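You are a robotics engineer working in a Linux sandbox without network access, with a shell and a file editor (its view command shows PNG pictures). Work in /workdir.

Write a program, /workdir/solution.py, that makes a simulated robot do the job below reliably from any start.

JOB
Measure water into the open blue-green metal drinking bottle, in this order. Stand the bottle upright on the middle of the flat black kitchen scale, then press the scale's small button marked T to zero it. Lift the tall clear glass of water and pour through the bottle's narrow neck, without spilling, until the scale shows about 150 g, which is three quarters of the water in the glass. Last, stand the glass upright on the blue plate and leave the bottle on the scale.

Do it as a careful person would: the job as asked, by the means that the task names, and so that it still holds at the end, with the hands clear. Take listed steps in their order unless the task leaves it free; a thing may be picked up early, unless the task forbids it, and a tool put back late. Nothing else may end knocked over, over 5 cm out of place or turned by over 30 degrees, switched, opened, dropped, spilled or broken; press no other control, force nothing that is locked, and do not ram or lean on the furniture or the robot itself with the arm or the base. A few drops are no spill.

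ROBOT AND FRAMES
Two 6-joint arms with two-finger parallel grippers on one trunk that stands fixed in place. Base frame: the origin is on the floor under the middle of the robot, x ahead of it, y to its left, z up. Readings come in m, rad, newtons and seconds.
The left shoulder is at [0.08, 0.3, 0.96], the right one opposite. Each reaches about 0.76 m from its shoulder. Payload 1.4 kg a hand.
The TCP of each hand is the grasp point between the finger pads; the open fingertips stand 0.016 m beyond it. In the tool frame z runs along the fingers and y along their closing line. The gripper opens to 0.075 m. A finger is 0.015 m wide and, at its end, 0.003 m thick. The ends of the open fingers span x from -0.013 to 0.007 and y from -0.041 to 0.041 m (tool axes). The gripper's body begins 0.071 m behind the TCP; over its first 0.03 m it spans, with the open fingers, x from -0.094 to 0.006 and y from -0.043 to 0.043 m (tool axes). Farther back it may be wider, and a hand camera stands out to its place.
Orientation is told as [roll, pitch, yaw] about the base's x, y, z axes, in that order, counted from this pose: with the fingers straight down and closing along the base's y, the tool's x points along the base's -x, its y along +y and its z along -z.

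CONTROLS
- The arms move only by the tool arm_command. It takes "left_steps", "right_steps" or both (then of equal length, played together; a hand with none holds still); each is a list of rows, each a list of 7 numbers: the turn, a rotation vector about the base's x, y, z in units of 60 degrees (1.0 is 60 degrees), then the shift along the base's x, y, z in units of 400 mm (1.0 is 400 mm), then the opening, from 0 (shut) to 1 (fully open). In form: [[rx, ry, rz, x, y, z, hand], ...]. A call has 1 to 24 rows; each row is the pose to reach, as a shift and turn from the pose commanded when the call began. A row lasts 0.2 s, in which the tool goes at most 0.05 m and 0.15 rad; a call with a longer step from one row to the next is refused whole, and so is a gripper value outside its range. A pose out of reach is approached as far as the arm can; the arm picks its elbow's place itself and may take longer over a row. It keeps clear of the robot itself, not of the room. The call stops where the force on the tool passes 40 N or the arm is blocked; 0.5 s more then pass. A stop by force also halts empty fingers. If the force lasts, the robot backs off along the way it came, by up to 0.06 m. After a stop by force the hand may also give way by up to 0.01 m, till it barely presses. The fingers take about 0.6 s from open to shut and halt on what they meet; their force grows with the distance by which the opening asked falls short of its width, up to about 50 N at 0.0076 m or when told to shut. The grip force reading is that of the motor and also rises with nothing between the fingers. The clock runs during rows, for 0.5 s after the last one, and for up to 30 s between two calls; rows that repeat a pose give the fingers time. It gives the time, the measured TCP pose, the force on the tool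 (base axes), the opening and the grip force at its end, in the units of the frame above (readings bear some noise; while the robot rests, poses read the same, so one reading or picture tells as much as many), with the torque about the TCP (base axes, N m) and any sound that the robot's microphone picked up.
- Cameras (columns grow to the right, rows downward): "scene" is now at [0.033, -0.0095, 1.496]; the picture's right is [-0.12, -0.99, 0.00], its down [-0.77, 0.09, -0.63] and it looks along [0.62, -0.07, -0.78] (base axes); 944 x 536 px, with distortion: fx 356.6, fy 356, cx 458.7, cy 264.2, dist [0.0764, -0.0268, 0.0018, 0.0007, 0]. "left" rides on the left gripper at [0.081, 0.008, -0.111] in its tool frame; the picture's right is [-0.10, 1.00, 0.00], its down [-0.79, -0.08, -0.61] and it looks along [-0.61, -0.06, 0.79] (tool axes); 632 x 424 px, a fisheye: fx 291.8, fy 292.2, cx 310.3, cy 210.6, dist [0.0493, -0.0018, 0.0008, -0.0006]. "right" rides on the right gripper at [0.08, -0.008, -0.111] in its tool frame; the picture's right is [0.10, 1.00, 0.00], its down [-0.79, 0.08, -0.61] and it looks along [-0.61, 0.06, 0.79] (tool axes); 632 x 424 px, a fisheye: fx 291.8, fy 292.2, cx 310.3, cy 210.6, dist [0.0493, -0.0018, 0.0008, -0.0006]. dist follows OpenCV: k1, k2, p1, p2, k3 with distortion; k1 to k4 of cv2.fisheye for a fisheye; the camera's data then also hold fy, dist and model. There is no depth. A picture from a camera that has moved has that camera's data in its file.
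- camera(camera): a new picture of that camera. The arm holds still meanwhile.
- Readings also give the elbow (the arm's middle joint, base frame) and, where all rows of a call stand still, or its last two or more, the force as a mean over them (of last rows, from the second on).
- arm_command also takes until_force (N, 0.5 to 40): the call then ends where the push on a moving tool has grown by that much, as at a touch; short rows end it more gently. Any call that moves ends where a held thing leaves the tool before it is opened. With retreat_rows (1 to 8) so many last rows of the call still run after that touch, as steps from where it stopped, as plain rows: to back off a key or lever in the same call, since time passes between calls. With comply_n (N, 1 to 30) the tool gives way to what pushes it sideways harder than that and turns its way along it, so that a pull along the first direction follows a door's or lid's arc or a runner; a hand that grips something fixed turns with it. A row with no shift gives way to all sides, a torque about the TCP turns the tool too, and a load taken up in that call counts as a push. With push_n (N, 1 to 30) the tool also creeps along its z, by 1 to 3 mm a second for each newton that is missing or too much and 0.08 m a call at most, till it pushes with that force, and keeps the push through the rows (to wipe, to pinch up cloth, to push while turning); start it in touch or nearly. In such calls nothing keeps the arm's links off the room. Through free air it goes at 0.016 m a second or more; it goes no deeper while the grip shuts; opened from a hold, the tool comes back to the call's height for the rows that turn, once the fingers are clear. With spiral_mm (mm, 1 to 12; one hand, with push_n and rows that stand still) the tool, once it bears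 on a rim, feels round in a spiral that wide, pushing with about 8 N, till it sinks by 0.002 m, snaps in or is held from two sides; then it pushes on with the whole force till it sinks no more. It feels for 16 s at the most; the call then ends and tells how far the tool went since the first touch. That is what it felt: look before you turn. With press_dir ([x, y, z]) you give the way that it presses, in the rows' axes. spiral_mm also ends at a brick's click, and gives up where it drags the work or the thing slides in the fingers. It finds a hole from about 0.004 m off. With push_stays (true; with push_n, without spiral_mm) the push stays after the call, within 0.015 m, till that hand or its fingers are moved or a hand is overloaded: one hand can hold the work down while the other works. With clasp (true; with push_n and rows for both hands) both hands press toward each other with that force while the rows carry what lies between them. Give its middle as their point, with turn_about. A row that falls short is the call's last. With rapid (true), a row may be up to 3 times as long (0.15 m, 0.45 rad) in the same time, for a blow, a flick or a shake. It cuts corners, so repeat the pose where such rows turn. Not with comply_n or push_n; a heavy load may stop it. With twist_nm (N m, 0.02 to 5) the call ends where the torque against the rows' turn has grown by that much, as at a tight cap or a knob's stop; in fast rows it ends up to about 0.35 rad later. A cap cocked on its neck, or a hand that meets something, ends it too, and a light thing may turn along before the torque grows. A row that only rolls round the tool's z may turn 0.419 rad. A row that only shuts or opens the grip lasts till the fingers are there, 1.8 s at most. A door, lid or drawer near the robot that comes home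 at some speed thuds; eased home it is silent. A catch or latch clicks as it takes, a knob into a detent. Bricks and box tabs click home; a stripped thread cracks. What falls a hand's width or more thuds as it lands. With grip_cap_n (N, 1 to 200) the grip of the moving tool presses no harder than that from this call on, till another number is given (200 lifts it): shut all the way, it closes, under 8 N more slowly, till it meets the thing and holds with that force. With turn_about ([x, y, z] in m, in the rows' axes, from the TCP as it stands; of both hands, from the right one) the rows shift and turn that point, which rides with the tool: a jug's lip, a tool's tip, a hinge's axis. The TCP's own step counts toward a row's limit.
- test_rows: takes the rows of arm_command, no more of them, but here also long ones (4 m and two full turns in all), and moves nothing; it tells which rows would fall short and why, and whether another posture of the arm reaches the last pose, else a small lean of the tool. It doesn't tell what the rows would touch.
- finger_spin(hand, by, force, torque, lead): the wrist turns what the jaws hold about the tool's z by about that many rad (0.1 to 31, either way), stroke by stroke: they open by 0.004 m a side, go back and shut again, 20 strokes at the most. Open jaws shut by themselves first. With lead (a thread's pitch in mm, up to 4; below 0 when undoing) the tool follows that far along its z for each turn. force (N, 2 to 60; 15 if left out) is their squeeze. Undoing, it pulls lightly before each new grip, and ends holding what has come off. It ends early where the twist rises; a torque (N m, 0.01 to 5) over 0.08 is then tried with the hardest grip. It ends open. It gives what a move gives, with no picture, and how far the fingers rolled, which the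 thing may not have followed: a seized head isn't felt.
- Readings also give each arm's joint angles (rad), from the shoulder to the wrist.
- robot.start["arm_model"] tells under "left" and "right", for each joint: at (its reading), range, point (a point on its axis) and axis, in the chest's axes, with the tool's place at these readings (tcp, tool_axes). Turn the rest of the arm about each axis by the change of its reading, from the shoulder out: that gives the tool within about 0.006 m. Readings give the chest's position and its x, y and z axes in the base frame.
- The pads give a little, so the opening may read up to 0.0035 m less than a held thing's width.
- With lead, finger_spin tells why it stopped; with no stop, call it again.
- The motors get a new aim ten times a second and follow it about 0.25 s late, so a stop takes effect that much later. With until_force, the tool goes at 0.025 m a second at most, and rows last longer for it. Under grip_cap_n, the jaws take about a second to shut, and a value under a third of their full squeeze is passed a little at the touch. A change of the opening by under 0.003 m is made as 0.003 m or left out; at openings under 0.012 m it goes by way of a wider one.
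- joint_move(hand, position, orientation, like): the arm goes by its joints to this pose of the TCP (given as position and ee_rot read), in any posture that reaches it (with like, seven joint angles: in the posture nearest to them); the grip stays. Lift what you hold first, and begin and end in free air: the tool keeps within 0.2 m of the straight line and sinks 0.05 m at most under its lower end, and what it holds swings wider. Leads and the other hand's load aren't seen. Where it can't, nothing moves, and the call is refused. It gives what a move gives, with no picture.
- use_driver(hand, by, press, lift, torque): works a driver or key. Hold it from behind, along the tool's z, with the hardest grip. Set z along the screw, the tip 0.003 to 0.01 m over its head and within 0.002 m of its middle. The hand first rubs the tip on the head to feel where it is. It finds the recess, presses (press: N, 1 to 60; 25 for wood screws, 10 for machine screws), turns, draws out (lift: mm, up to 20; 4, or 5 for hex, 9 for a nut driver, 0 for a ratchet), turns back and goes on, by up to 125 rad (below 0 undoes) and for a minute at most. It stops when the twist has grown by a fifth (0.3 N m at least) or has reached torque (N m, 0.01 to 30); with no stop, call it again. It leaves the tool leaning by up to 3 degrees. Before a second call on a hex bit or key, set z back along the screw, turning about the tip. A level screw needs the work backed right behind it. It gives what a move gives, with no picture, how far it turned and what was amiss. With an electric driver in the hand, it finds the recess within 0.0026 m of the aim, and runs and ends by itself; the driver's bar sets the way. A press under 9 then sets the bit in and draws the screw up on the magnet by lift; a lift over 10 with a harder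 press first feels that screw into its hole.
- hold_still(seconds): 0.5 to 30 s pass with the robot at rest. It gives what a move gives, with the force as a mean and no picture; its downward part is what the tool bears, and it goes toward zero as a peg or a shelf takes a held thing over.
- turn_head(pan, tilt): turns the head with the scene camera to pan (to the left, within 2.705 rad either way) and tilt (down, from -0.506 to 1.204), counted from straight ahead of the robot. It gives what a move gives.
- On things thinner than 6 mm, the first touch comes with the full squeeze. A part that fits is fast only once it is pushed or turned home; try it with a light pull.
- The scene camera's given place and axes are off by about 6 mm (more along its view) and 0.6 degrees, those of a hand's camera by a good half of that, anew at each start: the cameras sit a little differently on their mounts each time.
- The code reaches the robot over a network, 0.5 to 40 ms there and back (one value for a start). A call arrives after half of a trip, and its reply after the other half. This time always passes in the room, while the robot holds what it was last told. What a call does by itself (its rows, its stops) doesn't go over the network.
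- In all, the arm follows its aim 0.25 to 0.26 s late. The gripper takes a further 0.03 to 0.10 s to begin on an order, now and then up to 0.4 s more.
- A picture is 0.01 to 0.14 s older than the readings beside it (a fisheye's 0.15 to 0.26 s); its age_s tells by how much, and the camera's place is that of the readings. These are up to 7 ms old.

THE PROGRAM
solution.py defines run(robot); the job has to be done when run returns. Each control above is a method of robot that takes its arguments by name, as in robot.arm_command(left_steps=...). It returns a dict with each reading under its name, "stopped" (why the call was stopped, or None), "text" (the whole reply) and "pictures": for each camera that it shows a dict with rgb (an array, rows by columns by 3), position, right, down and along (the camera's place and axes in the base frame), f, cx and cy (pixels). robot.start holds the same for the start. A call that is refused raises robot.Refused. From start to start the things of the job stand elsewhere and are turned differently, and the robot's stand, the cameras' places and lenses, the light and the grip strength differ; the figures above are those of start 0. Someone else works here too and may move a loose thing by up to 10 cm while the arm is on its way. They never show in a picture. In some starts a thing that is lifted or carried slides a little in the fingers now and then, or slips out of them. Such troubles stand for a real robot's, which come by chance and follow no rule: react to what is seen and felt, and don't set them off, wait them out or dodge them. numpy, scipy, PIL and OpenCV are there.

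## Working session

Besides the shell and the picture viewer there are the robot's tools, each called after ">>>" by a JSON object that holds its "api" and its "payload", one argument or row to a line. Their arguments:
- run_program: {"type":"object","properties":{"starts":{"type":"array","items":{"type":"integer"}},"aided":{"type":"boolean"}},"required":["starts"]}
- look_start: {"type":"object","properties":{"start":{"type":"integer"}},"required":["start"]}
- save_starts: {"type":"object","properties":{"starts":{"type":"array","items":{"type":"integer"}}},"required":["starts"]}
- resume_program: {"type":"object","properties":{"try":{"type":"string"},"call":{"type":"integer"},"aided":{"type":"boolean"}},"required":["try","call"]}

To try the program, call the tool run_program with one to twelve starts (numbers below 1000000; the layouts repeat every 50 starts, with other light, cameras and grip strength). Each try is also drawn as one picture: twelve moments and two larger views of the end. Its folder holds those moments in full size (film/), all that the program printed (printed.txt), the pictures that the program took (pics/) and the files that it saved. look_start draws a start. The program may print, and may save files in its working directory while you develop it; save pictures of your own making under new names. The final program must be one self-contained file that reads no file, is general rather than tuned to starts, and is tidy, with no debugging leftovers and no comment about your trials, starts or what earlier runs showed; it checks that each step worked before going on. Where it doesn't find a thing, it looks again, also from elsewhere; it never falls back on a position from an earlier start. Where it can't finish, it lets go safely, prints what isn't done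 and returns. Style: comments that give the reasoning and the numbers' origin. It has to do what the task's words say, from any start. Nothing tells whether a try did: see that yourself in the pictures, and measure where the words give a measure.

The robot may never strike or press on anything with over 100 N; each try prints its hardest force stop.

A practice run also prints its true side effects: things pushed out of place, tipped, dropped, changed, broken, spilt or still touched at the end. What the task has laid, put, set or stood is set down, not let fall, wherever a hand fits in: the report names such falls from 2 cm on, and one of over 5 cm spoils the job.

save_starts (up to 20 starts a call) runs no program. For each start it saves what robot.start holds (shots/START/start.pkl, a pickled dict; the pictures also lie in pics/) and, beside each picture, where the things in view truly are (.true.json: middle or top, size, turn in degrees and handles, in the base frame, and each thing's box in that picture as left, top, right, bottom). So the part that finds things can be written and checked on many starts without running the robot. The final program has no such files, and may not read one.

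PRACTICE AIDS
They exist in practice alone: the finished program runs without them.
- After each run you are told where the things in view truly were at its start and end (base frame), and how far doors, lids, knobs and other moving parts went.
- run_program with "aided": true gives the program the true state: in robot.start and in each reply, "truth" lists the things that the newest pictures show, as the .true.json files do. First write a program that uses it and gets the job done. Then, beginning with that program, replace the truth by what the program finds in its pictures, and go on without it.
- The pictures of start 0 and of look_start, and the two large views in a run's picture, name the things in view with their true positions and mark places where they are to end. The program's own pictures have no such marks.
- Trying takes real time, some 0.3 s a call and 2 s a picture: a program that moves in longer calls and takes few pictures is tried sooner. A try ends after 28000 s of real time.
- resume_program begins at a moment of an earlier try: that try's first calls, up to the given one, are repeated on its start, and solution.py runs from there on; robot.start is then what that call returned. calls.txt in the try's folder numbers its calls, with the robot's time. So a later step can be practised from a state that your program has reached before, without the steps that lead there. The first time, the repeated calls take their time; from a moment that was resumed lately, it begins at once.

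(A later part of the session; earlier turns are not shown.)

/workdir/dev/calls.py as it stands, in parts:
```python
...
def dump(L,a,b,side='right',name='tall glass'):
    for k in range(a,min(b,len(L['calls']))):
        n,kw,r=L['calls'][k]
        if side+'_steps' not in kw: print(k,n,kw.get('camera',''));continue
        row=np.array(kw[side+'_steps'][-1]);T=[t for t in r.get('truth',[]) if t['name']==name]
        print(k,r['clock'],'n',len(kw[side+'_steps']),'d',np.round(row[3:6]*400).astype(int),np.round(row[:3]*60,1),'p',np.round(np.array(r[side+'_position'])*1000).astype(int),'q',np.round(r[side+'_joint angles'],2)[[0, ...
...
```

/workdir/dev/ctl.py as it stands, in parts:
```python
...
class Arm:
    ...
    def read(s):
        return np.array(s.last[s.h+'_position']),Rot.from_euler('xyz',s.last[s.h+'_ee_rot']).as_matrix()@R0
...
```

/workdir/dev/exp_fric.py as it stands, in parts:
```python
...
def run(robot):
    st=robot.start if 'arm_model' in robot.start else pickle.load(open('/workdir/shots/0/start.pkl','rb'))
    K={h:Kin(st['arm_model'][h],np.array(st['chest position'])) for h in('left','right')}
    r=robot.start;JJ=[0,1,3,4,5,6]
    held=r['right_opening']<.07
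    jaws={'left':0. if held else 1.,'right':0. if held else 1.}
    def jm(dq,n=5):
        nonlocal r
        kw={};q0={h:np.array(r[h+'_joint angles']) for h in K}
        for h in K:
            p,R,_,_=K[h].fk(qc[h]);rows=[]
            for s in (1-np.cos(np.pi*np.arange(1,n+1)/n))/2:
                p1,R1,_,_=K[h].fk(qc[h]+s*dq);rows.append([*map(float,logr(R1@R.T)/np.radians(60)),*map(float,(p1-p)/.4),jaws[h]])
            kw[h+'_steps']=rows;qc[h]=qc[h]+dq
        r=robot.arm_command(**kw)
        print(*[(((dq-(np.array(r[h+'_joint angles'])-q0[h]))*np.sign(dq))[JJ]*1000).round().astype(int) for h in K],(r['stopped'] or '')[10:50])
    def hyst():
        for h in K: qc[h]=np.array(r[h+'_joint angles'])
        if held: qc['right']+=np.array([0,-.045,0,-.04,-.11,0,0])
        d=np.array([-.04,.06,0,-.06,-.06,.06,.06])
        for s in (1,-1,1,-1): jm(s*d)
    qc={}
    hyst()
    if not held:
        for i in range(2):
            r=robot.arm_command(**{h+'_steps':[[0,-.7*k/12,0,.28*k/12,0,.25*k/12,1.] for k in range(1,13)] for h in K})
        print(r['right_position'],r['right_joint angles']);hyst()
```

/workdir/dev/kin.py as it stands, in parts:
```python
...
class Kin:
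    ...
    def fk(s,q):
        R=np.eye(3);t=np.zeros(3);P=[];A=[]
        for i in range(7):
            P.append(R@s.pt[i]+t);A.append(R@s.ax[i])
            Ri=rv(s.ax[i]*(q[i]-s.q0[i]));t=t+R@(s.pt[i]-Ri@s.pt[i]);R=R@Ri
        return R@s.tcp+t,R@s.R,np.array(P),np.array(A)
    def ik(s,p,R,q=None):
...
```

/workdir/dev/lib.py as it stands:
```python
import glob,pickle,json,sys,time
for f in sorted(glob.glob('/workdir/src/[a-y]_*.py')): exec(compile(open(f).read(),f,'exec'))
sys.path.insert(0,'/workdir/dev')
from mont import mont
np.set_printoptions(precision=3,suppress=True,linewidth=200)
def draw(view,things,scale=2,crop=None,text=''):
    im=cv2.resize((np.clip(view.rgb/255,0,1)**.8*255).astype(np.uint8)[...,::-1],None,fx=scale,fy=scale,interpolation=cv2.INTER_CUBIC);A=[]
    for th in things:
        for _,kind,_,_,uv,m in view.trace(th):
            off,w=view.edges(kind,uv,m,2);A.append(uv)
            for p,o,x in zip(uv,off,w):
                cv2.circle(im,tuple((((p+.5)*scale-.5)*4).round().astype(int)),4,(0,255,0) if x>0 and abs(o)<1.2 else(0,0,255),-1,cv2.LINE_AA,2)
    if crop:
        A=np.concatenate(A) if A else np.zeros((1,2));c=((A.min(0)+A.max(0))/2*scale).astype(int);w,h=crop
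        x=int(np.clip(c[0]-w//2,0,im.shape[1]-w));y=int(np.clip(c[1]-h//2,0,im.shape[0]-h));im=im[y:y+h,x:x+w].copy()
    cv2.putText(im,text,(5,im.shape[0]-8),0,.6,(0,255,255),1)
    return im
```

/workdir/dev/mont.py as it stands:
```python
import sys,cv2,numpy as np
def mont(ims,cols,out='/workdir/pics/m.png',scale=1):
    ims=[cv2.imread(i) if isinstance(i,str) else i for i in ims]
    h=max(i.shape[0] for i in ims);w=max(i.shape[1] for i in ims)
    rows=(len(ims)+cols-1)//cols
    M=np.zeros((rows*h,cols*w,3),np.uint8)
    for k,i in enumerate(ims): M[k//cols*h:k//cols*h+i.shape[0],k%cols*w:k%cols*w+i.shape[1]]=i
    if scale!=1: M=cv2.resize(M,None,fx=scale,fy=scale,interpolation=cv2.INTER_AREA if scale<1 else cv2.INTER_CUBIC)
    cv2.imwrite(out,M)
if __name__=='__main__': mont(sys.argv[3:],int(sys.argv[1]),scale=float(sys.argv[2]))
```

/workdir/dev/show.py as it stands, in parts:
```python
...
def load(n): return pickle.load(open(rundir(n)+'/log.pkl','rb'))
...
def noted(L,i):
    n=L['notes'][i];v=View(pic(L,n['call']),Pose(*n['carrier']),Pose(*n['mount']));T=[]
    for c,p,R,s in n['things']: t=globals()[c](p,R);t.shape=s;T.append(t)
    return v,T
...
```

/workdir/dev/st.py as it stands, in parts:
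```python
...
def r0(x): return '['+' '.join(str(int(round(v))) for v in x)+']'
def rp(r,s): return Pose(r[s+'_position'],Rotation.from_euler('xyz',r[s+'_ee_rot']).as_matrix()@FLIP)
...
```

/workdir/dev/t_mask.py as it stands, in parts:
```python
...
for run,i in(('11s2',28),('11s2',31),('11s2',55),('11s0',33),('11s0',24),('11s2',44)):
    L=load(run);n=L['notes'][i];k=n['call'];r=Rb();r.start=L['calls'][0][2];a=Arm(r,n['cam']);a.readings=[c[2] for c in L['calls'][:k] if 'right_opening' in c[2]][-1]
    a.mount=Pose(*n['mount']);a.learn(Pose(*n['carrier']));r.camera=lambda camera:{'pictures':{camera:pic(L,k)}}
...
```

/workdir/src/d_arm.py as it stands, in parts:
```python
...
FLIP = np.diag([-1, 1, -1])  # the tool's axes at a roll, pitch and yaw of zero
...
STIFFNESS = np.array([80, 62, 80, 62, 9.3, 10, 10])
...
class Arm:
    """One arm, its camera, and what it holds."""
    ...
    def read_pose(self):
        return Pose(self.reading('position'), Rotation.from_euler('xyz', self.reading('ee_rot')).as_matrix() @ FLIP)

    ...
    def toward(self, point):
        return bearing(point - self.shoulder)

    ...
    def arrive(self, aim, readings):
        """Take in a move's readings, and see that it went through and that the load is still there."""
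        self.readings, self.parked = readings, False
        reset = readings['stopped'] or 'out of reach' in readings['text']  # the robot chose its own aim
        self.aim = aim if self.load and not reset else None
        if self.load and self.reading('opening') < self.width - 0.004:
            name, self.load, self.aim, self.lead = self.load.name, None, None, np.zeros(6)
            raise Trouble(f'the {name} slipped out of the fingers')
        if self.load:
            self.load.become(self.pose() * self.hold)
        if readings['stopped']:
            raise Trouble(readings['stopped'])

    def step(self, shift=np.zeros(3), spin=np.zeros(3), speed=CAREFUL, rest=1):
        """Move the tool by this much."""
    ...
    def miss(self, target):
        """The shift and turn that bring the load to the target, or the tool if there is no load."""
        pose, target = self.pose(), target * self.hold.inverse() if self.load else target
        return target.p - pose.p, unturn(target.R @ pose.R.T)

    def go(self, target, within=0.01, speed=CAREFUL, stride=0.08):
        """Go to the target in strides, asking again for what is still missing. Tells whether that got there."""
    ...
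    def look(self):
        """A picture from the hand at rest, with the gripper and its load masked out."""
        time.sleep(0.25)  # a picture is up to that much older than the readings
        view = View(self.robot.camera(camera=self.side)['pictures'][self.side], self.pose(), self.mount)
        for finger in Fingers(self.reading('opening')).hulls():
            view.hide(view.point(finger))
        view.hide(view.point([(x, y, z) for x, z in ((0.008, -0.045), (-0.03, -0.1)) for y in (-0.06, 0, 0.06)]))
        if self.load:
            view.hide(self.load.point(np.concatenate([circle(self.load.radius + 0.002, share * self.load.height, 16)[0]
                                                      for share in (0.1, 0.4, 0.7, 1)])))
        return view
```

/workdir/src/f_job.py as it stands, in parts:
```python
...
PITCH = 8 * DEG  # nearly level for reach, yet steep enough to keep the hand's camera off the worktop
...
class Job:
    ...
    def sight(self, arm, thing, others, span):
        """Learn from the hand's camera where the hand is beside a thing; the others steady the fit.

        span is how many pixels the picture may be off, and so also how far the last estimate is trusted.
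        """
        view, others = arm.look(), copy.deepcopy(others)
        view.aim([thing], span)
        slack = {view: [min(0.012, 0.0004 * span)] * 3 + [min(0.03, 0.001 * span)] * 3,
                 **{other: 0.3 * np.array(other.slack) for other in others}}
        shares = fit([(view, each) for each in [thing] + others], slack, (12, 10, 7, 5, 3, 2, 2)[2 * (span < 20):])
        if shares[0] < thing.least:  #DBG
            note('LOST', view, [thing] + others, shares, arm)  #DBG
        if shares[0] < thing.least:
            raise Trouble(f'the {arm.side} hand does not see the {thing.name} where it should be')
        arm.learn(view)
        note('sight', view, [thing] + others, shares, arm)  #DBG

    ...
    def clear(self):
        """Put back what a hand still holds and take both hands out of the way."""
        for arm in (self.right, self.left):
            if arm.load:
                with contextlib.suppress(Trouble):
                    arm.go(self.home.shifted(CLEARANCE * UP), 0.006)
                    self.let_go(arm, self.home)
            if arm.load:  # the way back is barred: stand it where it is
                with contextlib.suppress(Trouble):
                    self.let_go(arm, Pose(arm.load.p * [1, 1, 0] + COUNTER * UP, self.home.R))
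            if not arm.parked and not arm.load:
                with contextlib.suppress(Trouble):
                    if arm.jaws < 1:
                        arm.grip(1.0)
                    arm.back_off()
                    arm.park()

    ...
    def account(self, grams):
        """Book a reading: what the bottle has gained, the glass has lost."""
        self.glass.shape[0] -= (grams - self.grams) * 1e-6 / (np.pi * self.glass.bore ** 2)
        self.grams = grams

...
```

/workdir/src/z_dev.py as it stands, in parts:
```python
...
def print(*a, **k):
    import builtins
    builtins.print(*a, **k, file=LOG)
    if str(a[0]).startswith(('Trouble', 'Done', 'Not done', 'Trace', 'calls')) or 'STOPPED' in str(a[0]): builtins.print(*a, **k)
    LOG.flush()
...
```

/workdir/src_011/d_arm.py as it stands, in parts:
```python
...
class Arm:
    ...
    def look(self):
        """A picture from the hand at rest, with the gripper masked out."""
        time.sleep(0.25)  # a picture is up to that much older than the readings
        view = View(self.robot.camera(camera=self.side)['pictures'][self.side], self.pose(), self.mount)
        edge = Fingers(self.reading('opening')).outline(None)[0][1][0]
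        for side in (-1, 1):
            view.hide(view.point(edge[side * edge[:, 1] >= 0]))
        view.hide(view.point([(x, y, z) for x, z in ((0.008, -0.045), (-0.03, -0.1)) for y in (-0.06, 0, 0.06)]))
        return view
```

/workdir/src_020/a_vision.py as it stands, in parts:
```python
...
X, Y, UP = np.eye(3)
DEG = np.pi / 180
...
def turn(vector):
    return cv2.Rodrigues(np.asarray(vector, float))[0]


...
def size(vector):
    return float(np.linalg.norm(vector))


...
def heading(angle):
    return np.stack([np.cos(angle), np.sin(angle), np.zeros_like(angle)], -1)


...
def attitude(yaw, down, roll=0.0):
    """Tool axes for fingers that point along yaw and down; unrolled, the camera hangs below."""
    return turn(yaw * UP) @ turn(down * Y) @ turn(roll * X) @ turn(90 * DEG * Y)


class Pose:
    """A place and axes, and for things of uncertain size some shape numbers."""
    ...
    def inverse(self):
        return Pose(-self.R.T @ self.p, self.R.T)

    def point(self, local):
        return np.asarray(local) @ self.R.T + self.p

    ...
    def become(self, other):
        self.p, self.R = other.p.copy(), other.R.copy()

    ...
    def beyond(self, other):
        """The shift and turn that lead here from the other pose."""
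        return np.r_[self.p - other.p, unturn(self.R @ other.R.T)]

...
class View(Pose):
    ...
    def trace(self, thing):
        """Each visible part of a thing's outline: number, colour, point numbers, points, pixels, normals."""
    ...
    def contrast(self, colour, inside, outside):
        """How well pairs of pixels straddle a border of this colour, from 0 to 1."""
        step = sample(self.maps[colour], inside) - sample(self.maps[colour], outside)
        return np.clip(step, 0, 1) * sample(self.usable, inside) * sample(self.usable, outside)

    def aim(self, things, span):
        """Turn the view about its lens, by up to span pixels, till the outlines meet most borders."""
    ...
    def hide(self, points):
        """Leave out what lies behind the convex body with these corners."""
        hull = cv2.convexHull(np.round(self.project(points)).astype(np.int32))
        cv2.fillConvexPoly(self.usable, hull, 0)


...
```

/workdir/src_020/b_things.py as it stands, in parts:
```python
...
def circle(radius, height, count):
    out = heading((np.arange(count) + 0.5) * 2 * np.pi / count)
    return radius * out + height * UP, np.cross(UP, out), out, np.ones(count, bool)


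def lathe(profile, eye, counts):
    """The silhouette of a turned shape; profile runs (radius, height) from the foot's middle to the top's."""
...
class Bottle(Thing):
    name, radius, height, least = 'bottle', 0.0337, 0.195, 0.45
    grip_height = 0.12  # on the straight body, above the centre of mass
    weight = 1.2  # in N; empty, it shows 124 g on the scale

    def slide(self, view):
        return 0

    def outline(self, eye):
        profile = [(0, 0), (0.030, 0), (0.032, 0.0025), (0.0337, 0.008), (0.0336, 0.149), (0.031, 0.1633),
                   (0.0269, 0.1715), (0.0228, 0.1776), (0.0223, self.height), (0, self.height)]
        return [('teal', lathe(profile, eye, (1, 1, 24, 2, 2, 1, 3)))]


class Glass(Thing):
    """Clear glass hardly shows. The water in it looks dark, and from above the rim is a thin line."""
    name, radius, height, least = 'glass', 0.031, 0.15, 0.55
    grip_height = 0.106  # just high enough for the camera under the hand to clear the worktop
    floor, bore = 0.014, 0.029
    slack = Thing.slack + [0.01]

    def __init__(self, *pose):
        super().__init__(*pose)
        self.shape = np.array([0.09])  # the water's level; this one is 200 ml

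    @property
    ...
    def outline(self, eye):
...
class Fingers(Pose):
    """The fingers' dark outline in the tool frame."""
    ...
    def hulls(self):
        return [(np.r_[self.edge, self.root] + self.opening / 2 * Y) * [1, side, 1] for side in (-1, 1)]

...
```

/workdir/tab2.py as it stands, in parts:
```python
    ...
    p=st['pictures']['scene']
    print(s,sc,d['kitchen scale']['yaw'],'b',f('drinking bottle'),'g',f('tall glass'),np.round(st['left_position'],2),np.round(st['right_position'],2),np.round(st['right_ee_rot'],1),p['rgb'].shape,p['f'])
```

```bash
cd /workdir && python3 - <<'E'
import sys;sys.path.insert(0,'/workdir/dev')
from show import *
L=load('23s32')
print([(k,L['calls'][k][2].get('left_opening'),L['calls'][k][2].get('left_grip_force')) for k in (24,25,26,29,31)])
for r in('23s0','23s4','23s8'):
    L=load(r);print(r,[(i,n['call']) for i,n in enumerate(L['notes']) if n['tag']=='grip' and n['cam']=='left'])
E
python3 dev/show.py 2 1 23s32:7 23s32:12 23s0:7 23s4:10
```

```text
[(24, 0.0669, 60.4), (25, 0.0669, 59.6), (26, 0.0666, 58.2), (29, 0.0666, 58.2), (31, 0.0666, 58.5)]
23s0 [(7, 28), (9, 31), (10, 33), (11, 35), (12, 37), (14, 40)]
23s4 [(7, 28), (9, 31), (10, 33), (11, 35), (12, 37), (14, 40)]
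23s8 [(7, 27), (9, 30), (10, 32), (11, 34), (12, 36), (14, 39)]
```

View /workdir/pics/m.png

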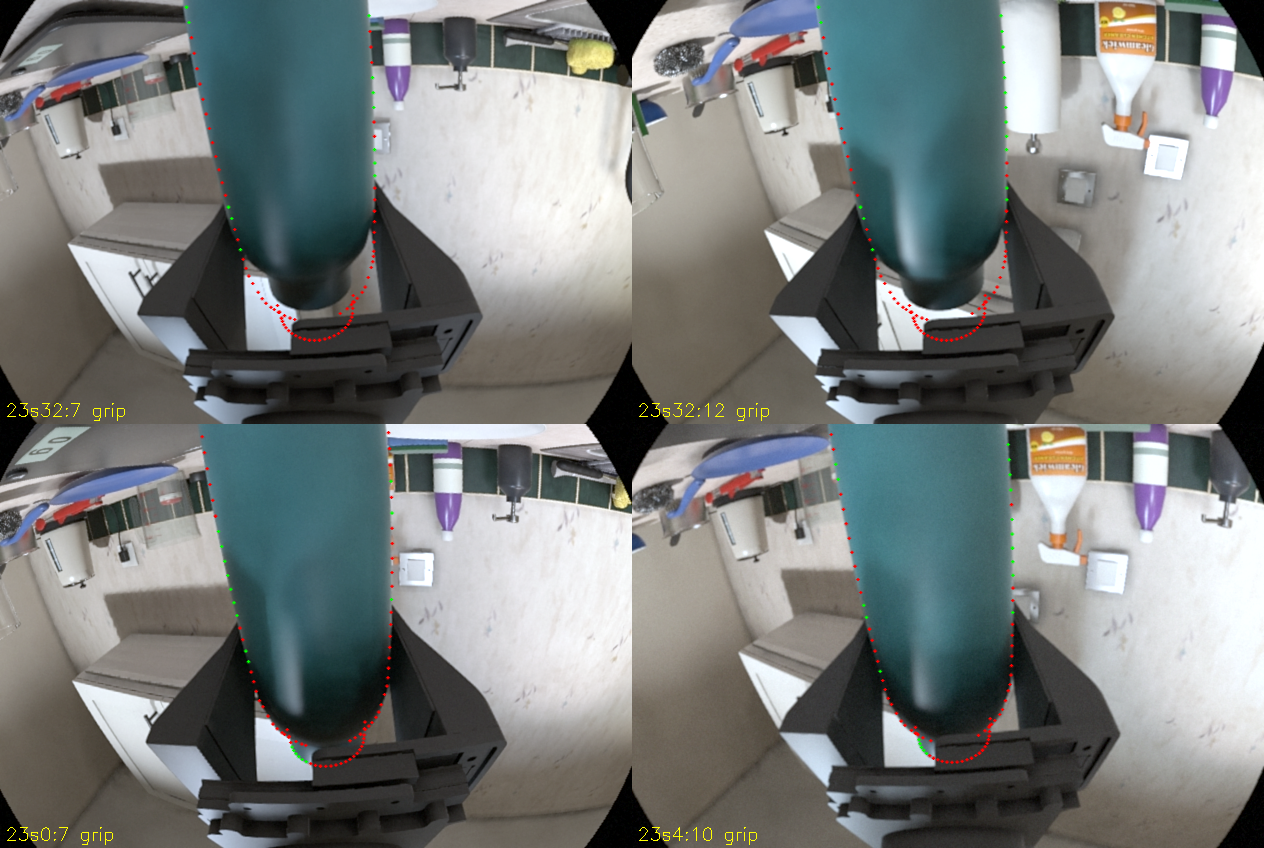

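```bash
cd /workdir && python3 - <<'E'
s=open('src/b_things.py').read()
old=s[s.index("    grip_height = 0.12  #"):s.index("    def outline(self, eye):\n        profile")]
s=s.replace(old,'''    grip_height = 0.11  # above the centre of mass, with 4 cm of straight body left to slide along
    weight = 1.2  # in N; empty, it shows 124 g on the scale

''')
s=s.replace('''        return [('teal', lathe(profile, eye, (1, 1, 24, 2, 2, 1, 3)))]
''','''        return [('teal', lathe(profile, eye, (1, 1, 24, 2, 2, 1, 3)))]

    def slide(self, view):
        """How far along its axis the shoulder and neck, which are dark from below, show from where they should."""
        offsets, score = np.arange(-0.04, 0.0121, 0.001), []
        for offset in offsets:
            twin = Bottle(self.point(offset * UP), self.R)
            score.append(sum(view.contrast('dark', uv - 2 * normals, uv + 2 * normals)
                             @ (twin.inverse().point(points)[:, 2] > 0.155)
                             for _, _, _, points, uv, normals in view.trace(twin)))
        score = np.array(score)
        self.dbg = round(float(score.max()), 1), round(float(score[np.abs(offsets) < 0.0025].max()), 1), float(round(offsets[np.argmax(score)] * 1000, 1))  #DBG
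        return offsets[np.argmax(score)] if score.max() > score[np.abs(offsets) < 0.0025].max() + 8 else 0
''')
open('src/b_things.py','w').write(s)
s=open('src/d_arm.py').read()
s=s.replace('''        """A picture from the hand at rest, with the gripper and its load masked out."""''','''        """A picture from the hand at rest, with the gripper masked out."""''')
old=s[s.index("        if self.load:\n            view.hide(self.load.point"):s.rindex("        return view")]
s=s.replace(old,'')
open('src/d_arm.py','w').write(s)
s=open('src/f_job.py').read()
s=s.replace('''        view.aim([thing], span)
''','''        if arm.load:
            view.hide(arm.load.point(np.concatenate([circle(arm.load.radius + 0.002, share * arm.load.height, 16)[0]
                                                     for share in (0.1, 0.4, 0.7, 1)])))
        view.aim([thing], span)
''')
open('src/f_job.py','w').write(s)
E
cat > dev/t_bslide.py <<'E'
import sys;sys.path.insert(0,'/workdir/dev')
from show import *
for run in sys.argv[1:]:
    L=load(run);o=[]
    for i,n in enumerate(L['notes']):
        if n['tag']=='grip' and n['cam']=='left':
            v,T=noted(L,i);r=next(c[2] for c in L['calls'][n['call']::-1] if 'left_position' in c[2])
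            for f in Fingers(r['left_opening']).hulls(): v.hide(v.point(f))
            v.hide(v.point([(x, y, z) for x, z in ((0.008, -0.045), (-0.03, -0.1)) for y in (-0.06, 0, 0.06)]))
            t0=time.time();s=T[0].slide(v);o.append('%.0f/%.0f@%.0f'%T[0].dbg+('*' if s else ''))
    print(run,' '.join(o),round(time.time()-t0,2))
E
python3 dev/t_bslide.py 23s32 23s0 23s4 23s8 20s17 20s0 20s32 14s6
```

```text
23s32 3/0@-28 3/0@-28 1/0@-25 3/0@-28 4/0@-28 4/0@-28 4/0@-28 4/0@-28 4/0@-28 4/0@-28 4/0@-28 4/0@-28 3/0@-28 2/0@-28 1/0@-25 2/0@-28 0/0@-40 0/0@-40 0/0@-40 0/0@-40 0/0@-40 0/0@-40 0/0@-40 0.07
23s0 0/0@-40 0/0@-40 0/0@-40 0/0@-40 0/0@-40 0/0@-40 0.07
23s4 0/0@-40 0/0@-40 0/0@-40 0/0@-40 0/0@-40 0/0@-40 0.07
23s8 0/0@-40 0/0@-40 0/0@-40 0/0@-40 0/0@-40 0/0@-40 0.07
20s17 0/0@-40 0/0@-40 0/0@-40 0/0@-40 0/0@-40 0/0@-40 0/0@-40 0.07
20s0 0/0@-40 0/0@-40 0/0@-40 0/0@-40 0/0@-40 0/0@-40 0.08
20s32 0/0@-40 0/0@-40 0/0@-40 0/0@-40 0/0@-40 0/0@-40 0/0@-40 2/2@2 2/2@2 2/2@2 2/2@-1 2/2@1 6/0@-8 7/1@-8 6/1@-8 8/0@-9* 7/1@-8 7/1@-9 0.08
14s6 0/0@-40 0/0@-40 0/0@-40 0/0@-40 0/0@-40 0/0@-40 0.07
```

```bash
cd /workdir && for s in 4 8 32; do echo == $s; grep -o "tilt [0-9./]* miss\[[^]]*\]" runs/023_start$s/notes.txt | sed 's/tilt //;s/ miss//;s/  */ /g' | tr '\n' ' '; echo; grep "LOST\|short\|REFUSED\|sank\|^p" runs/023_start$s/notes.txt | cut -c1-120; done; cat dev/lip.py
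```

```text
== 4
60.0/60.1[-0.3 0. -1.7] 63.0/62.9[-0.3 -0.1 1.1] 65.0/65.2[-0.1 0.6 2.6] 67.0/67.1[-1.1 -1.2 -0.8] 69.0/69.0[-1. -0.5 -0.2] 71.0/71.0[-0.6 0.5 6.9] 73.0/72.7[-1. 0.2 3.1] 75.0/75.3[-1. -1.2 -1.5] 77.0/77.2[-1.3 -0.6 1.3] 79.0/79.0[-0. 1.1 0. ] 81.0/81.0[-1. 0. 2.2] 
pick bottle yaw off 0 cost 0.0
 sank [14, 9, 4, 2, 2, 2] 
press [  0.  35. -45.] 0.66
 sank [12, 9, 4, 3, 3, 3, 2] click
pick glass yaw off -15 cost 0.46
pour [ 0. 25.] 0.0
 sank [13, 8, 3, 1, -3, -3, -3] 
== 8
60.0/59.9[-0.7 0.9 0.4] 63.0/63.1[-0.4 -0.8 1.2] 65.0/64.9[-1.5 -0.9 5. ] 67.0/67.0[-0.8 -0. 2.8] 69.0/69.0[-0.4 -0.9 2.2] 71.0/71.1[-0.3 0.2 -2.1] 73.0/72.9[ 0.2 0.1 -2.4] 75.0/75.0[1.3 1.3 0.5] 77.0/77.1[ 0. 0.3 -3. ] 79.0/79.3[-0.8 -0.5 2.6] 80.4/80.1[-0.1 -0.5 3.3] 80.8/80.7[-1.5 0.3 1.6] 
pick bottle yaw off 0 cost 0.0
 sank [14, 10, 4, 5, 4] 
press [ 0. 55.  0.] 0.0
 sank [12, 10, 6, 2] click
pick glass yaw off -15 cost 0.46
 short [ -0.5  55.5 -13.9] [-2.2 -5.3  5.5]
pour [ 0. 25.] 0.0
 sank [13, 8, 6, 6, 6] 
== 32
60.0/60.1[-1.3 -0.8 4.8] 63.0/62.9[-1.3 -1.1 3.1] 65.0/65.3[-0.4 -0.1 -3.6] 67.0/67.0[-0.2 0. -3.3] 69.0/68.8[ 0.4 -0.4 3.2] 71.0/71.2[ 0.4 0.3 -2.8] 73.0/73.1[ 0.4 -0.8 -6.2] 75.0/75.0[-0.4 0.3 12.5] 77.0/77.0[ 0.7 0.4 -16.7] 79.0/79.2[ 0.5 0.6 10. ] 80.5/80.4[ 1.5 0.8 -8.2] 81.5/81.5[-0.6 -0.1 2.7] 
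pick bottle yaw off 0 cost 0.0
 short [ -3.2   1.2 -13.9] [ 1.1  2.  -0.1]
 sank [27, 27, 27, 27] 
pick bottle yaw off 0 cost 0.0
 sank [7, 6, 5, 6] 
press [  0.  30. -45.] 0.76
 sank [14, 12, 8, 3, 3, 2] click
pick glass yaw off 0 cost 0.2
pour [ 0. 10.] 0.56
 short [-1.  -0.1  8.9] [ 0.2 -0.5  0.3]
98 c254 LOST [0.34,0.69] err[26.3 8.4 -32.1][-6.4 4.6 2. ] bo[3.5 7.9 0.5] gl[2.3 4.2 -2.6]t77.0/77
 sank [13, 4, 2, -2, -6, -10, -10, -10] 
import sys;sys.path.insert(0,'/workdir/dev')
from show import *
def disp(v,sc,k=3):
    gy,gx=np.meshgrid(np.arange(34,-34,-1/k)/1000,np.arange(15,-15,-1/k)/1000)
    return np.clip(sample(v.rgb,v.project(sc.point(sc.display+np.stack([gx,gy,0*gx],-1)))),0,255).astype(np.uint8)[...,::-1]
def lipview(L,i,W=400,H=420,mm=.3):
    v,T=noted(L,i);c=T[0].point(T[0].pan+[0,0,.185]);d=unit((c-v.lens.p)*[1,1,0]);r=np.cross(d,UP)
    gx,gy=np.meshgrid((np.arange(W)-W*.4)*mm/1000,(H/2-np.arange(H))*mm/1000)
    im=cv2.remap(v.rgb,v.project(c+gx[...,None]*r+gy[...,None]*UP).astype(np.float32),None,cv2.INTER_CUBIC)
    im=(np.clip(im/255,0,1)**.7*255).astype(np.uint8)[...,::-1].copy();D=disp(v,T[0],2);im[-D.shape[0]:,:D.shape[1]]=D
    cv2.putText(im,f"{i} {L['notes'][i]['tag']}",(5,20),0,.6,(0,0,255),1);return im
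if __name__=='__main__':
    L=load(sys.argv[1]);mont([lipview(L,int(i)) for i in sys.argv[2:]],4)
    print([round(c[2].get('wall',0),1) for c in L['calls'][123:]])
```

```bash
cd /workdir && cat > dev/jl.py <<'E'
import sys;sys.path.insert(0,'/workdir/dev')
from show import *
from kin import Kin
from st import rp,r0
def hops(run):
    L=load(run);st=L['calls'][0][2];K=Kin(st['arm_model']['right'],np.array(st['chest position']));out=[];prev=None
    for k,(n,kw,r) in enumerate(L['calls']):
        if n=='joint_move':
            q=np.array(r['right_joint angles']);now=rp(r,'right');aim=Pose(kw['position'],Rotation.from_euler('xyz',kw['orientation']).as_matrix()@FLIP)
            p,R,P,A=K.fk(q);J=np.vstack([np.cross(A,p-P).T,A.T]);d=aim.beyond(now);qc,e,_=K.ik(p+d[:3],turn(d[3:])@R,q)
            T=[t for t in r.get('truth',[]) if t['name']=='tall glass']
            out.append(dict(k=k,q=q,qc=qc,J=J,clock=r['clock'],step=any(s[0]==k for s in L['steps']),w=[s[2] for s in L['steps'] if s[0]<=k][-1]))
    return out
if __name__=='__main__':
    H=hops(sys.argv[1]);I=[0,1,3,4,5,6]
    for a,b in zip(H,H[1:]):
        if int(sys.argv[2])<=b['k']<int(sys.argv[3]): print(b['k'],'*' if b['step'] else ' ',f"w{b['w']:.1f} dt{b['clock']-a['clock']:.1f}",'dcmd',r0((b['qc']-a['qc'])[I]*1000),'dq',r0((b['q']-a['q'])[I]*1000),'lag',r0((b['qc']-b['q'])[I]*1000),'nom',r0((b['w']*b['J'][2]/STIFFNESS)[I]*1000))
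E
grep -n " tilt" runs/023_start32/notes.txt | cut -c1-70 | sed -n '1p;12p'; python3 dev/jl.py 23s32 205 272; python3 dev/st.py 23s8 72 100 | cut -c1-150
```

```text
96: tilt 60.0/60.1 miss[-1.3 -0.8  4.8] 80 c228 grip [] gl[2.7 3.1 -1.
129: tilt 81.5/81.5 miss[-0.6 -0.1  2.7] 113 c273 grip [] gl[2.9 3.4 0
206 * w4.3 dt1.1 dcmd [1 -20 44 -39 3 4] dq [2 7 16 -23 9 2] lag [3 -57 -2 -130 12 -32] nom [0 -45 -33 -108 2 -15]
208 * w4.3 dt1.1 dcmd [-4 -10 3 20 -13 2] dq [-2 -6 21 -1 -6 3] lag [0 -61 -19 -110 4 -33] nom [0 -45 -33 -108 2 -15]
210 * w4.3 dt1.1 dcmd [1 4 -48 18 1 -8] dq [0 -10 -39 19 -3 -2] lag [1 -47 -28 -111 9 -39] nom [0 -45 -33 -109 2 -15]
212 * w4.3 dt1.1 dcmd [2 -9 65 -41 10 0] dq [2 5 53 -32 10 2] lag [1 -61 -16 -120 9 -40] nom [0 -45 -33 -108 2 -15]
215 * w4.3 dt1.4 dcmd [-5 31 -78 48 -13 2] dq [-3 -9 -65 32 -8 0] lag [0 -21 -29 -104 4 -38] nom [0 -44 -33 -109 1 -15]
217 * w4.3 dt1.1 dcmd [1 -2 31 -18 6 0] dq [0 9 35 -9 1 -2] lag [1 -32 -33 -113 9 -37] nom [0 -45 -33 -108 2 -15]
218   w4.3 dt0.8 dcmd [1 -4 42 -25 5 -1] dq [0 5 21 -12 0 0] lag [2 -41 -12 -126 15 -38] nom [0 -45 -33 -108 2 -15]
220 * w4.3 dt1.1 dcmd [1 15 -76 42 1 4] dq [1 2 -59 21 7 2] lag [2 -28 -28 -106 9 -35] nom [0 -45 -33 -109 2 -15]
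222 * w4.3 dt1.1 dcmd [1 -27 59 -33 -10 3] dq [2 11 36 -18 -1 2] lag [0 -65 -6 -121 0 -34] nom [0 -45 -33 -108 2 -15]
224 * w4.3 dt1.1 dcmd [-3 2 -54 37 -5 -3] dq [-2 -9 -24 23 -4 0] lag [-1 -55 -35 -106 -2 -37] nom [0 -45 -33 -109 2 -15]
227 * w4.3 dt1.4 dcmd [6 -7 39 -44 19 -57] dq [2 0 24 -23 4 -53] lag [3 -61 -20 -127 13 -41] nom [0 -45 -33 -108 2 -16]
230 * w4.3 dt1.5 dcmd [8 0 -9 -4 24 -51] dq [7 -2 2 -7 21 -47] lag [4 -59 -31 -124 16 -46] nom [0 -45 -33 -108 2 -16]
233 * w4.3 dt1.6 dcmd [5 -6 8 -9 15 -35] dq [5 -9 7 -13 15 -38] lag [4 -56 -30 -120 16 -43] nom [0 -45 -33 -108 2 -17]
236 * w4.3 dt1.5 dcmd [6 -8 24 -9 13 -31] dq [6 0 2 0 14 -28] lag [4 -64 -7 -129 15 -45] nom [0 -44 -33 -107 2 -17]
239 * w4.2 dt1.5 dcmd [3 -8 31 -14 10 -34] dq [3 -8 37 -20 9 -31] lag [4 -63 -13 -123 16 -49] nom [0 -43 -32 -104 2 -17]
242 * w4.1 dt1.5 dcmd [5 20 -35 9 13 -38] dq [4 -4 -4 -7 12 -41] lag [4 -39 -45 -107 18 -45] nom [0 -42 -31 -101 2 -16]
245 * w3.9 dt1.6 dcmd [5 4 19 0 13 -30] dq [7 2 -5 -7 18 -31] lag [2 -37 -21 -100 13 -44] nom [0 -40 -30 -97 2 -16]
248 * w3.7 dt1.5 dcmd [2 -15 37 -5 7 -30] dq [1 3 35 2 7 -30] lag [3 -55 -18 -108 12 -44] nom [0 -38 -28 -91 3 -15]
251 * w3.5 dt1.6 dcmd [4 14 -51 0 8 -36] dq [4 -7 -44 -12 10 -36] lag [2 -34 -25 -95 11 -44] nom [0 -36 -27 -87 1 -15]
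259 * w3.2 dt4.8 dcmd [2 -11 50 -13 5 -16] dq [0 0 40 -18 0 -21] lag [4 -46 -15 -90 15 -39] nom [0 -33 -24 -79 2 -13]
260   w3.2 dt0.8 dcmd [4 -5 43 -10 8 -17] dq [5 -8 49 -19 11 -16] lag [4 -42 -21 -81 13 -39] nom [0 -33 -24 -78 2 -13]
267 * w3.0 dt4.2 dcmd [3 14 -47 31 0 -19] dq [4 -7 -40 23 5 -17] lag [3 -22 -29 -73 7 -41] nom [0 -31 -23 -74 2 -13]
72 r w0.0 n8 ask [1 163 -32] [-5 -16 17] err [1 -56 14] [3 5 -6] unf [-1 56 -14] q3 2.52 [420 -259 985]t0  OOR 
73 r w0.0 n4 ask [-1 56 -14] [-3 -5 6] err [1 -56 14] [2 5 -6] unf [-1 56 -14] q3 2.52 [420 -259 985]t0  OOR 
74 r w0.0 n4 ask [-1 56 -14] [-2 -5 6] err [1 -56 14] [2 5 -6] unf [-1 56 -14] q3 2.52 [420 -259 985]t0  OOR 
75 r w0.0 n4 ask [-1 56 -14] [-2 -5 6] err [0 -56 14] [2 5 -6] unf [0 56 -14] q3 2.52 [420 -259 985]t0  OOR 
76 r w0.0 n4 ask [0 56 -14] [-2 -5 6] err [1 -56 14] [2 5 -6] unf [-1 56 -14] q3 2.52 [420 -259 985]t0  OOR 
77 r w0.0 n4 ask [-1 56 -14] [-2 -5 6] err [1 -56 14] [2 5 -6] unf [-1 56 -14] q3 2.52 [420 -259 985]t0  OOR 
80 r w0.0 n9 ask [54 50 -23] [-2 -4 5] err [-1 -4 -1] [0 0 0] unf [1 4 1] q3 2.72 [420 -259 985]t0   
81 r w0.0 n2 ask [0 4 -1] [0 0 1] err [0 0 -2] [0 0 0] unf [0 0 2] q3 2.72 [420 -259 985]t0   
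84 r w0.0 n6 ask [44 -7 -6] [1 0 0] err [-1 0 -2] [0 1 0] unf [1 0 2] q3 2.73 [420 -259 985]t0   
86 r w0.0 n5 ask [35 -5 -3] [0 -1 0] err [0 -1 3] [1 0 0] unf [0 1 -3] q3 2.71 [420 -259 985]t0   
87 r w0.0 n2 ask [0 1 -3] [-1 0 0] err [0 0 2] [0 0 0] unf [0 0 -2] q3 2.71 [420 -259 985]t0   
89 r w0.0 n3 ask [13 -1 -2] [0 1 1] err [0 0 -4] [0 0 0] unf [0 0 4] q3 2.69 [420 -259 985]t0   
90 r w0.0 n2 ask [0 0 4] [0 0 0] err [0 0 1] [0 0 0] unf [0 0 -1] q3 2.69 [420 -259 985]t0   
91 r w0.0 n5 ask [29 -5 -7] [0 0 0] err [0 -1 -1] [0 0 0] unf [0 1 1] q3 2.64 [420 -259 985]t0   
92 r w0.0 n4 ask [0 0 0] [0 0 0] err [1 0 2] [0 0 0] unf [-1 0 -2] q3 2.63 [420 -259 985]t0   
93 r w4.3 h3 ask [0 0 0] [0 0 0] err [0 0 1] [0 0 0] unf [0 0 -1] q3 2.63 [420 -260 985]t0   
96 r w4.3 h2 ask [0 0 29] [0 0 -1] err [-1 0 1] [0 0 0] unf [0 0 -2] q3 2.53 [420 -261 1015]t0   
```

```bash
cd /workdir && cat > dev/jl2.py <<'E'
import sys;sys.path.insert(0,'/workdir/dev')
from jl import *
import pickle
D={}
for run in sys.argv[1:]:
    H=hops(run);D[run]=H
    print(run)
    for j in (0,1,3,4,5,6):
        X=np.array([((b['q']-a['q'])[j],(b['qc']-b['q'])[j]-b['w']*b['J'][2,j]/STIFFNESS[j],(b['qc']-a['qc'])[j]) for a,b in zip(H,H[1:]) if b['w']>2])*1000
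        o=f'  q{j}'
        for lo,hi in((-999,-30),(-30,-10),(-10,-3),(-3,3),(3,10),(10,30),(30,999)):
            m=(X[:,0]>lo)&(X[:,0]<=hi);o+=f' | {m.sum():2d} {X[m,1].mean():4.0f}±{X[m,1].std():2.0f}' if m.any() else ' |  0       '
        print(o)
pickle.dump(D,open('dev/hops.pkl','wb'))
E
python3 dev/jl2.py 23s0 23s4 23s8 23s32
```

```text
23s0
  q0 |  0        | 13   -3± 1 | 12   -3± 1 | 34    2± 2 | 12    2± 2 | 13    2± 1 |  0       
  q1 |  9  -19± 4 |  3  -19± 2 | 15  -14± 3 | 30   -5±10 |  2   11± 4 |  2   20± 1 | 23   19± 3
  q3 | 31   -9± 4 |  8   -9± 5 |  3   -3±13 | 12    4± 9 |  8    8± 6 | 11   15± 4 | 11   14± 5
  q4 |  6  -16± 6 | 20  -15± 8 |  9  -13± 4 |  7   -4±18 |  5    5± 4 | 20    2± 4 | 17    5± 5
  q5 |  0        | 17   -4± 3 | 15   -4± 3 | 20    1± 4 | 17    2± 3 | 13    3± 2 |  2    5± 2
  q6 | 24  -20± 7 |  4  -29± 3 |  5   -3± 4 | 23    1± 5 |  4   -0± 5 |  1    3± 0 | 23   -5± 5
23s4
  q0 | 13   -5± 2 | 21   -4± 2 |  5   -4± 1 | 18    1± 2 | 19    4± 1 | 13    4± 1 |  9    4± 1
  q1 |  5  -12± 4 |  6  -13± 2 |  9  -13± 2 | 35    0±12 |  3   17± 1 | 16   14± 3 | 24   14± 3
  q3 | 32   -8± 4 | 19   -8± 2 |  7   -1± 7 | 11    1± 6 |  7    8± 6 | 13   13± 3 |  9   10± 2
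  q4 | 18  -16± 5 | 23  -12± 5 | 11   -8±14 |  7   -7± 8 | 10    3± 8 | 10    9± 5 | 19    9± 5
  q5 | 36   -6± 6 |  4   -7± 7 |  2   -8± 1 | 13   -4± 5 |  3    8±10 | 13   10± 8 | 27    6± 6
  q6 | 26  -17± 9 | 15   -9±11 |  6   -2± 3 | 14   -1± 3 |  3    6± 3 | 12    4± 7 | 22   -3± 6
23s8
  q0 |  7   -4± 1 | 24   -4± 2 |  9   -5± 1 | 16    0± 3 | 25    4± 1 |  9    4± 1 |  9    3± 1
  q1 |  3  -15± 2 |  7  -11± 5 | 16  -12± 1 | 31   -2±12 |  6   15± 2 | 14   15± 2 | 22   15± 3
  q3 | 27   -7± 3 | 21   -9± 3 |  0        | 21    3± 7 |  6    9± 4 | 13   10± 4 | 11   10± 4
  q4 | 13  -14± 5 | 26  -12± 8 | 11  -12± 4 | 16   -3±10 |  1   -2± 0 | 14    7± 5 | 18    7± 5
  q5 | 39   -3± 5 |  3   -8± 2 |  2   -0± 2 | 10    3± 4 |  3    4± 7 | 15   11± 6 | 27    7± 5
  q6 | 23  -20± 8 | 21  -11±12 |  5   -7± 2 | 12    2± 4 |  5    5± 1 | 10    4± 3 | 23   -3± 7
23s32
  q0 |  3   -3± 1 | 12   -3± 1 | 23   -2± 2 | 34    0± 2 | 23    3± 2 |  5    3± 1 |  4    3± 1
  q1 |  8  -17± 4 |  4  -13± 7 | 23  -10±10 | 29    1±14 | 12    4±13 |  6   11±14 | 22   18± 3
  q3 | 36   -8± 7 | 14   -7± 3 |  9   -8± 7 |  7    4±10 |  4    3±12 | 17   15± 5 | 17   12± 7
  q4 |  8  -16± 6 | 28  -16± 7 | 12   -4± 8 | 10   -3±14 |  6    4± 7 | 28    4± 5 | 12    7± 6
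  q5 | 17   -7± 4 | 14    1± 5 |  7   -1± 4 | 24   -0± 7 | 10    6± 5 | 15    8± 5 | 17    7± 4
  q6 | 25  -22± 7 |  8  -20±10 | 11   -6± 4 | 29   -9±10 |  6   -4±10 |  2    6± 2 | 23   -5± 7
```

```bash
cd /workdir && cat > dev/simarm.py <<'E'
import sys;sys.path.insert(0,'/workdir/dev')
from show import *
from kin import Kin
from st import rp
import lib
lib.CALLS=[];lib.STEPS=[];lib.note=lambda *a,**k:0
# regress the hop data: how the joints answer
H=pickle.load(open('/workdir/dev/hops.pkl','rb'))
class Fake:
    class Refused(Exception): pass
    def __init__(s,run,rng):
        L=s.L=LOGS[run];s.start=L['calls'][0][2];s.K=Kin(s.start['arm_model']['right'],np.array(s.start['chest position']));s.rng=rng
        s.band=np.array([4,17,0,10,11,6,6])*1e-3*rng.uniform(.75,1.2,7);s.off=np.array([0,0,0,2,-4,0,0])*1e-3+rng.normal(0,.002,7)*[0,1,0,1,1,1,1]
    def read(s):
        p,R,_,_=s.K.fk(s.q);return {'right_position':p,'right_ee_rot':Rotation.from_matrix(R@FLIP).as_euler('xyz'),'right_joint angles':s.q.copy(),'right_opening':.06,'stopped':None,'text':''}
    def joint_move(s,hand,position,orientation,like):
        qc,e,_=s.K.ik(np.array(position),Rotation.from_euler('xyz',orientation).as_matrix()@FLIP,s.q)
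        p,R,P,A=s.K.fk(s.q);J=np.cross(A,p-P).T;w=s.weight()
        rest=qc-w*J[2]/STIFFNESS-s.off*w/4.3-np.array([0,0,0,0,0,0,-.012]);band=s.band*(.45+.55*w/4.3)
        def slip(q): 
            n=np.clip(q,rest-band,rest+band);return n+(n!=q)*s.rng.normal(0,1,7)*np.array([1,2,0,3,4,3,3])*1e-3
        d=slip(s.q)-s.q;q=s.q.copy();q[1]+=s.rng.uniform(.05,.3)*d[3];q[4]+=s.rng.uniform(-.2,.1)*d[3]
        s.q=slip(q);s.q[2]=0;return s.read()
LOGS={r:load(r) for r in H}
def trial(run,rng,Arm,tipper):
    R=Fake(run,rng);L=R.L;job=Job(R);arm=job.right=Arm(R,'right')
    i=next(i for i,n in enumerate(L['notes']) if n['tag']=='sight' and n['cam']=='right' and n['things'][0][0]=='Bottle');n=L['notes'][i]
    job.bottle.p=n['things'][0][1];job.glass.p=np.zeros(3);arm.hold=Pose([0,0,.106],attitude(0,PITCH)).inverse();arm.load=job.glass;arm.width=.06;R.weight=lambda:job.glass.weight
    R.q=np.array(next(c[2] for c in L['calls'][n['call']::-1] if 'right_position' in c[2])['right_joint angles']);arm.readings=R.read();arm.check_grip=lambda:0
    spin={'23s0':-10,'23s32':10}.get(run,25)*DEG;job.bottle.p=job.bottle.p-np.array(n['carrier'][0])+arm.read_pose().p
    pose=functools.partial(job.pour_pose,arm.toward(job.bottle.p),spin);out=[];job.glass.become(arm.pose()*arm.hold)
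    with contextlib.redirect_stdout(None):
        for t in(0,25,45): arm.go(pose(t*DEG),.006)
        ok=arm.go(pose(57*DEG),.003)
    for t in (60,63,65,67,69,71,73,75,77,79,80.5,81.5):
        tipper(arm,pose(t*DEG));job.account(max(0,(t-66)*9.3))
        lipl=job.glass.radius*heading(90*DEG-spin)+.15*UP;e=job.glass.point(lipl)-pose(t*DEG).point(lipl);y=arm.toward(job.bottle.p)
        out.append(np.r_[e@heading(y),e@heading(y+90*DEG),e[2],(job.glass.tilt/DEG-t)/1000,size(arm.miss(pose(t*DEG))[1])/DEG/1000]*1000)
    return np.array(out),ok
def report(name,Arm,tipper=lambda arm,t:arm.step(*arm.miss(t)),N=12):
    o=name
    for run in H:
        T=[trial(run,np.random.default_rng(k),Arm,tipper) for k in range(N)];E=np.concatenate([t[0] for t in T])
        o+=f'\n   {run} rms'+str(np.sqrt((E**2).mean(0)).round(1))+' max'+str(np.abs(E).max(0).round(1))+f' zlow {E[:,2].min():.0f} ok {sum(t[1] for t in T)}'
    print(o)
if __name__=='__main__': report('now',Arm)
E
time python3 dev/simarm.py
```

```text
now
   23s0 rms[1.4 1.  7.5 0.2 0.9] max[ 4.4  2.4 31.2  0.8  3.4] zlow -28 ok 9
   23s4 rms[0.9 1.  2.7 0.2 0.5] max[2.6 2.5 7.7 0.8 1.1] zlow -8 ok 12
   23s8 rms[0.8 1.  2.7 0.2 0.5] max[3.  2.6 7.7 0.7 1.1] zlow -8 ok 12
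   23s32 rms[1.2 1.1 4.2 0.3 0.6] max[ 4.   2.5 13.   0.7  1.4] zlow -13 ok 12
real	0m5.103s
user	0m5.167s
sys	0m0.124s
```

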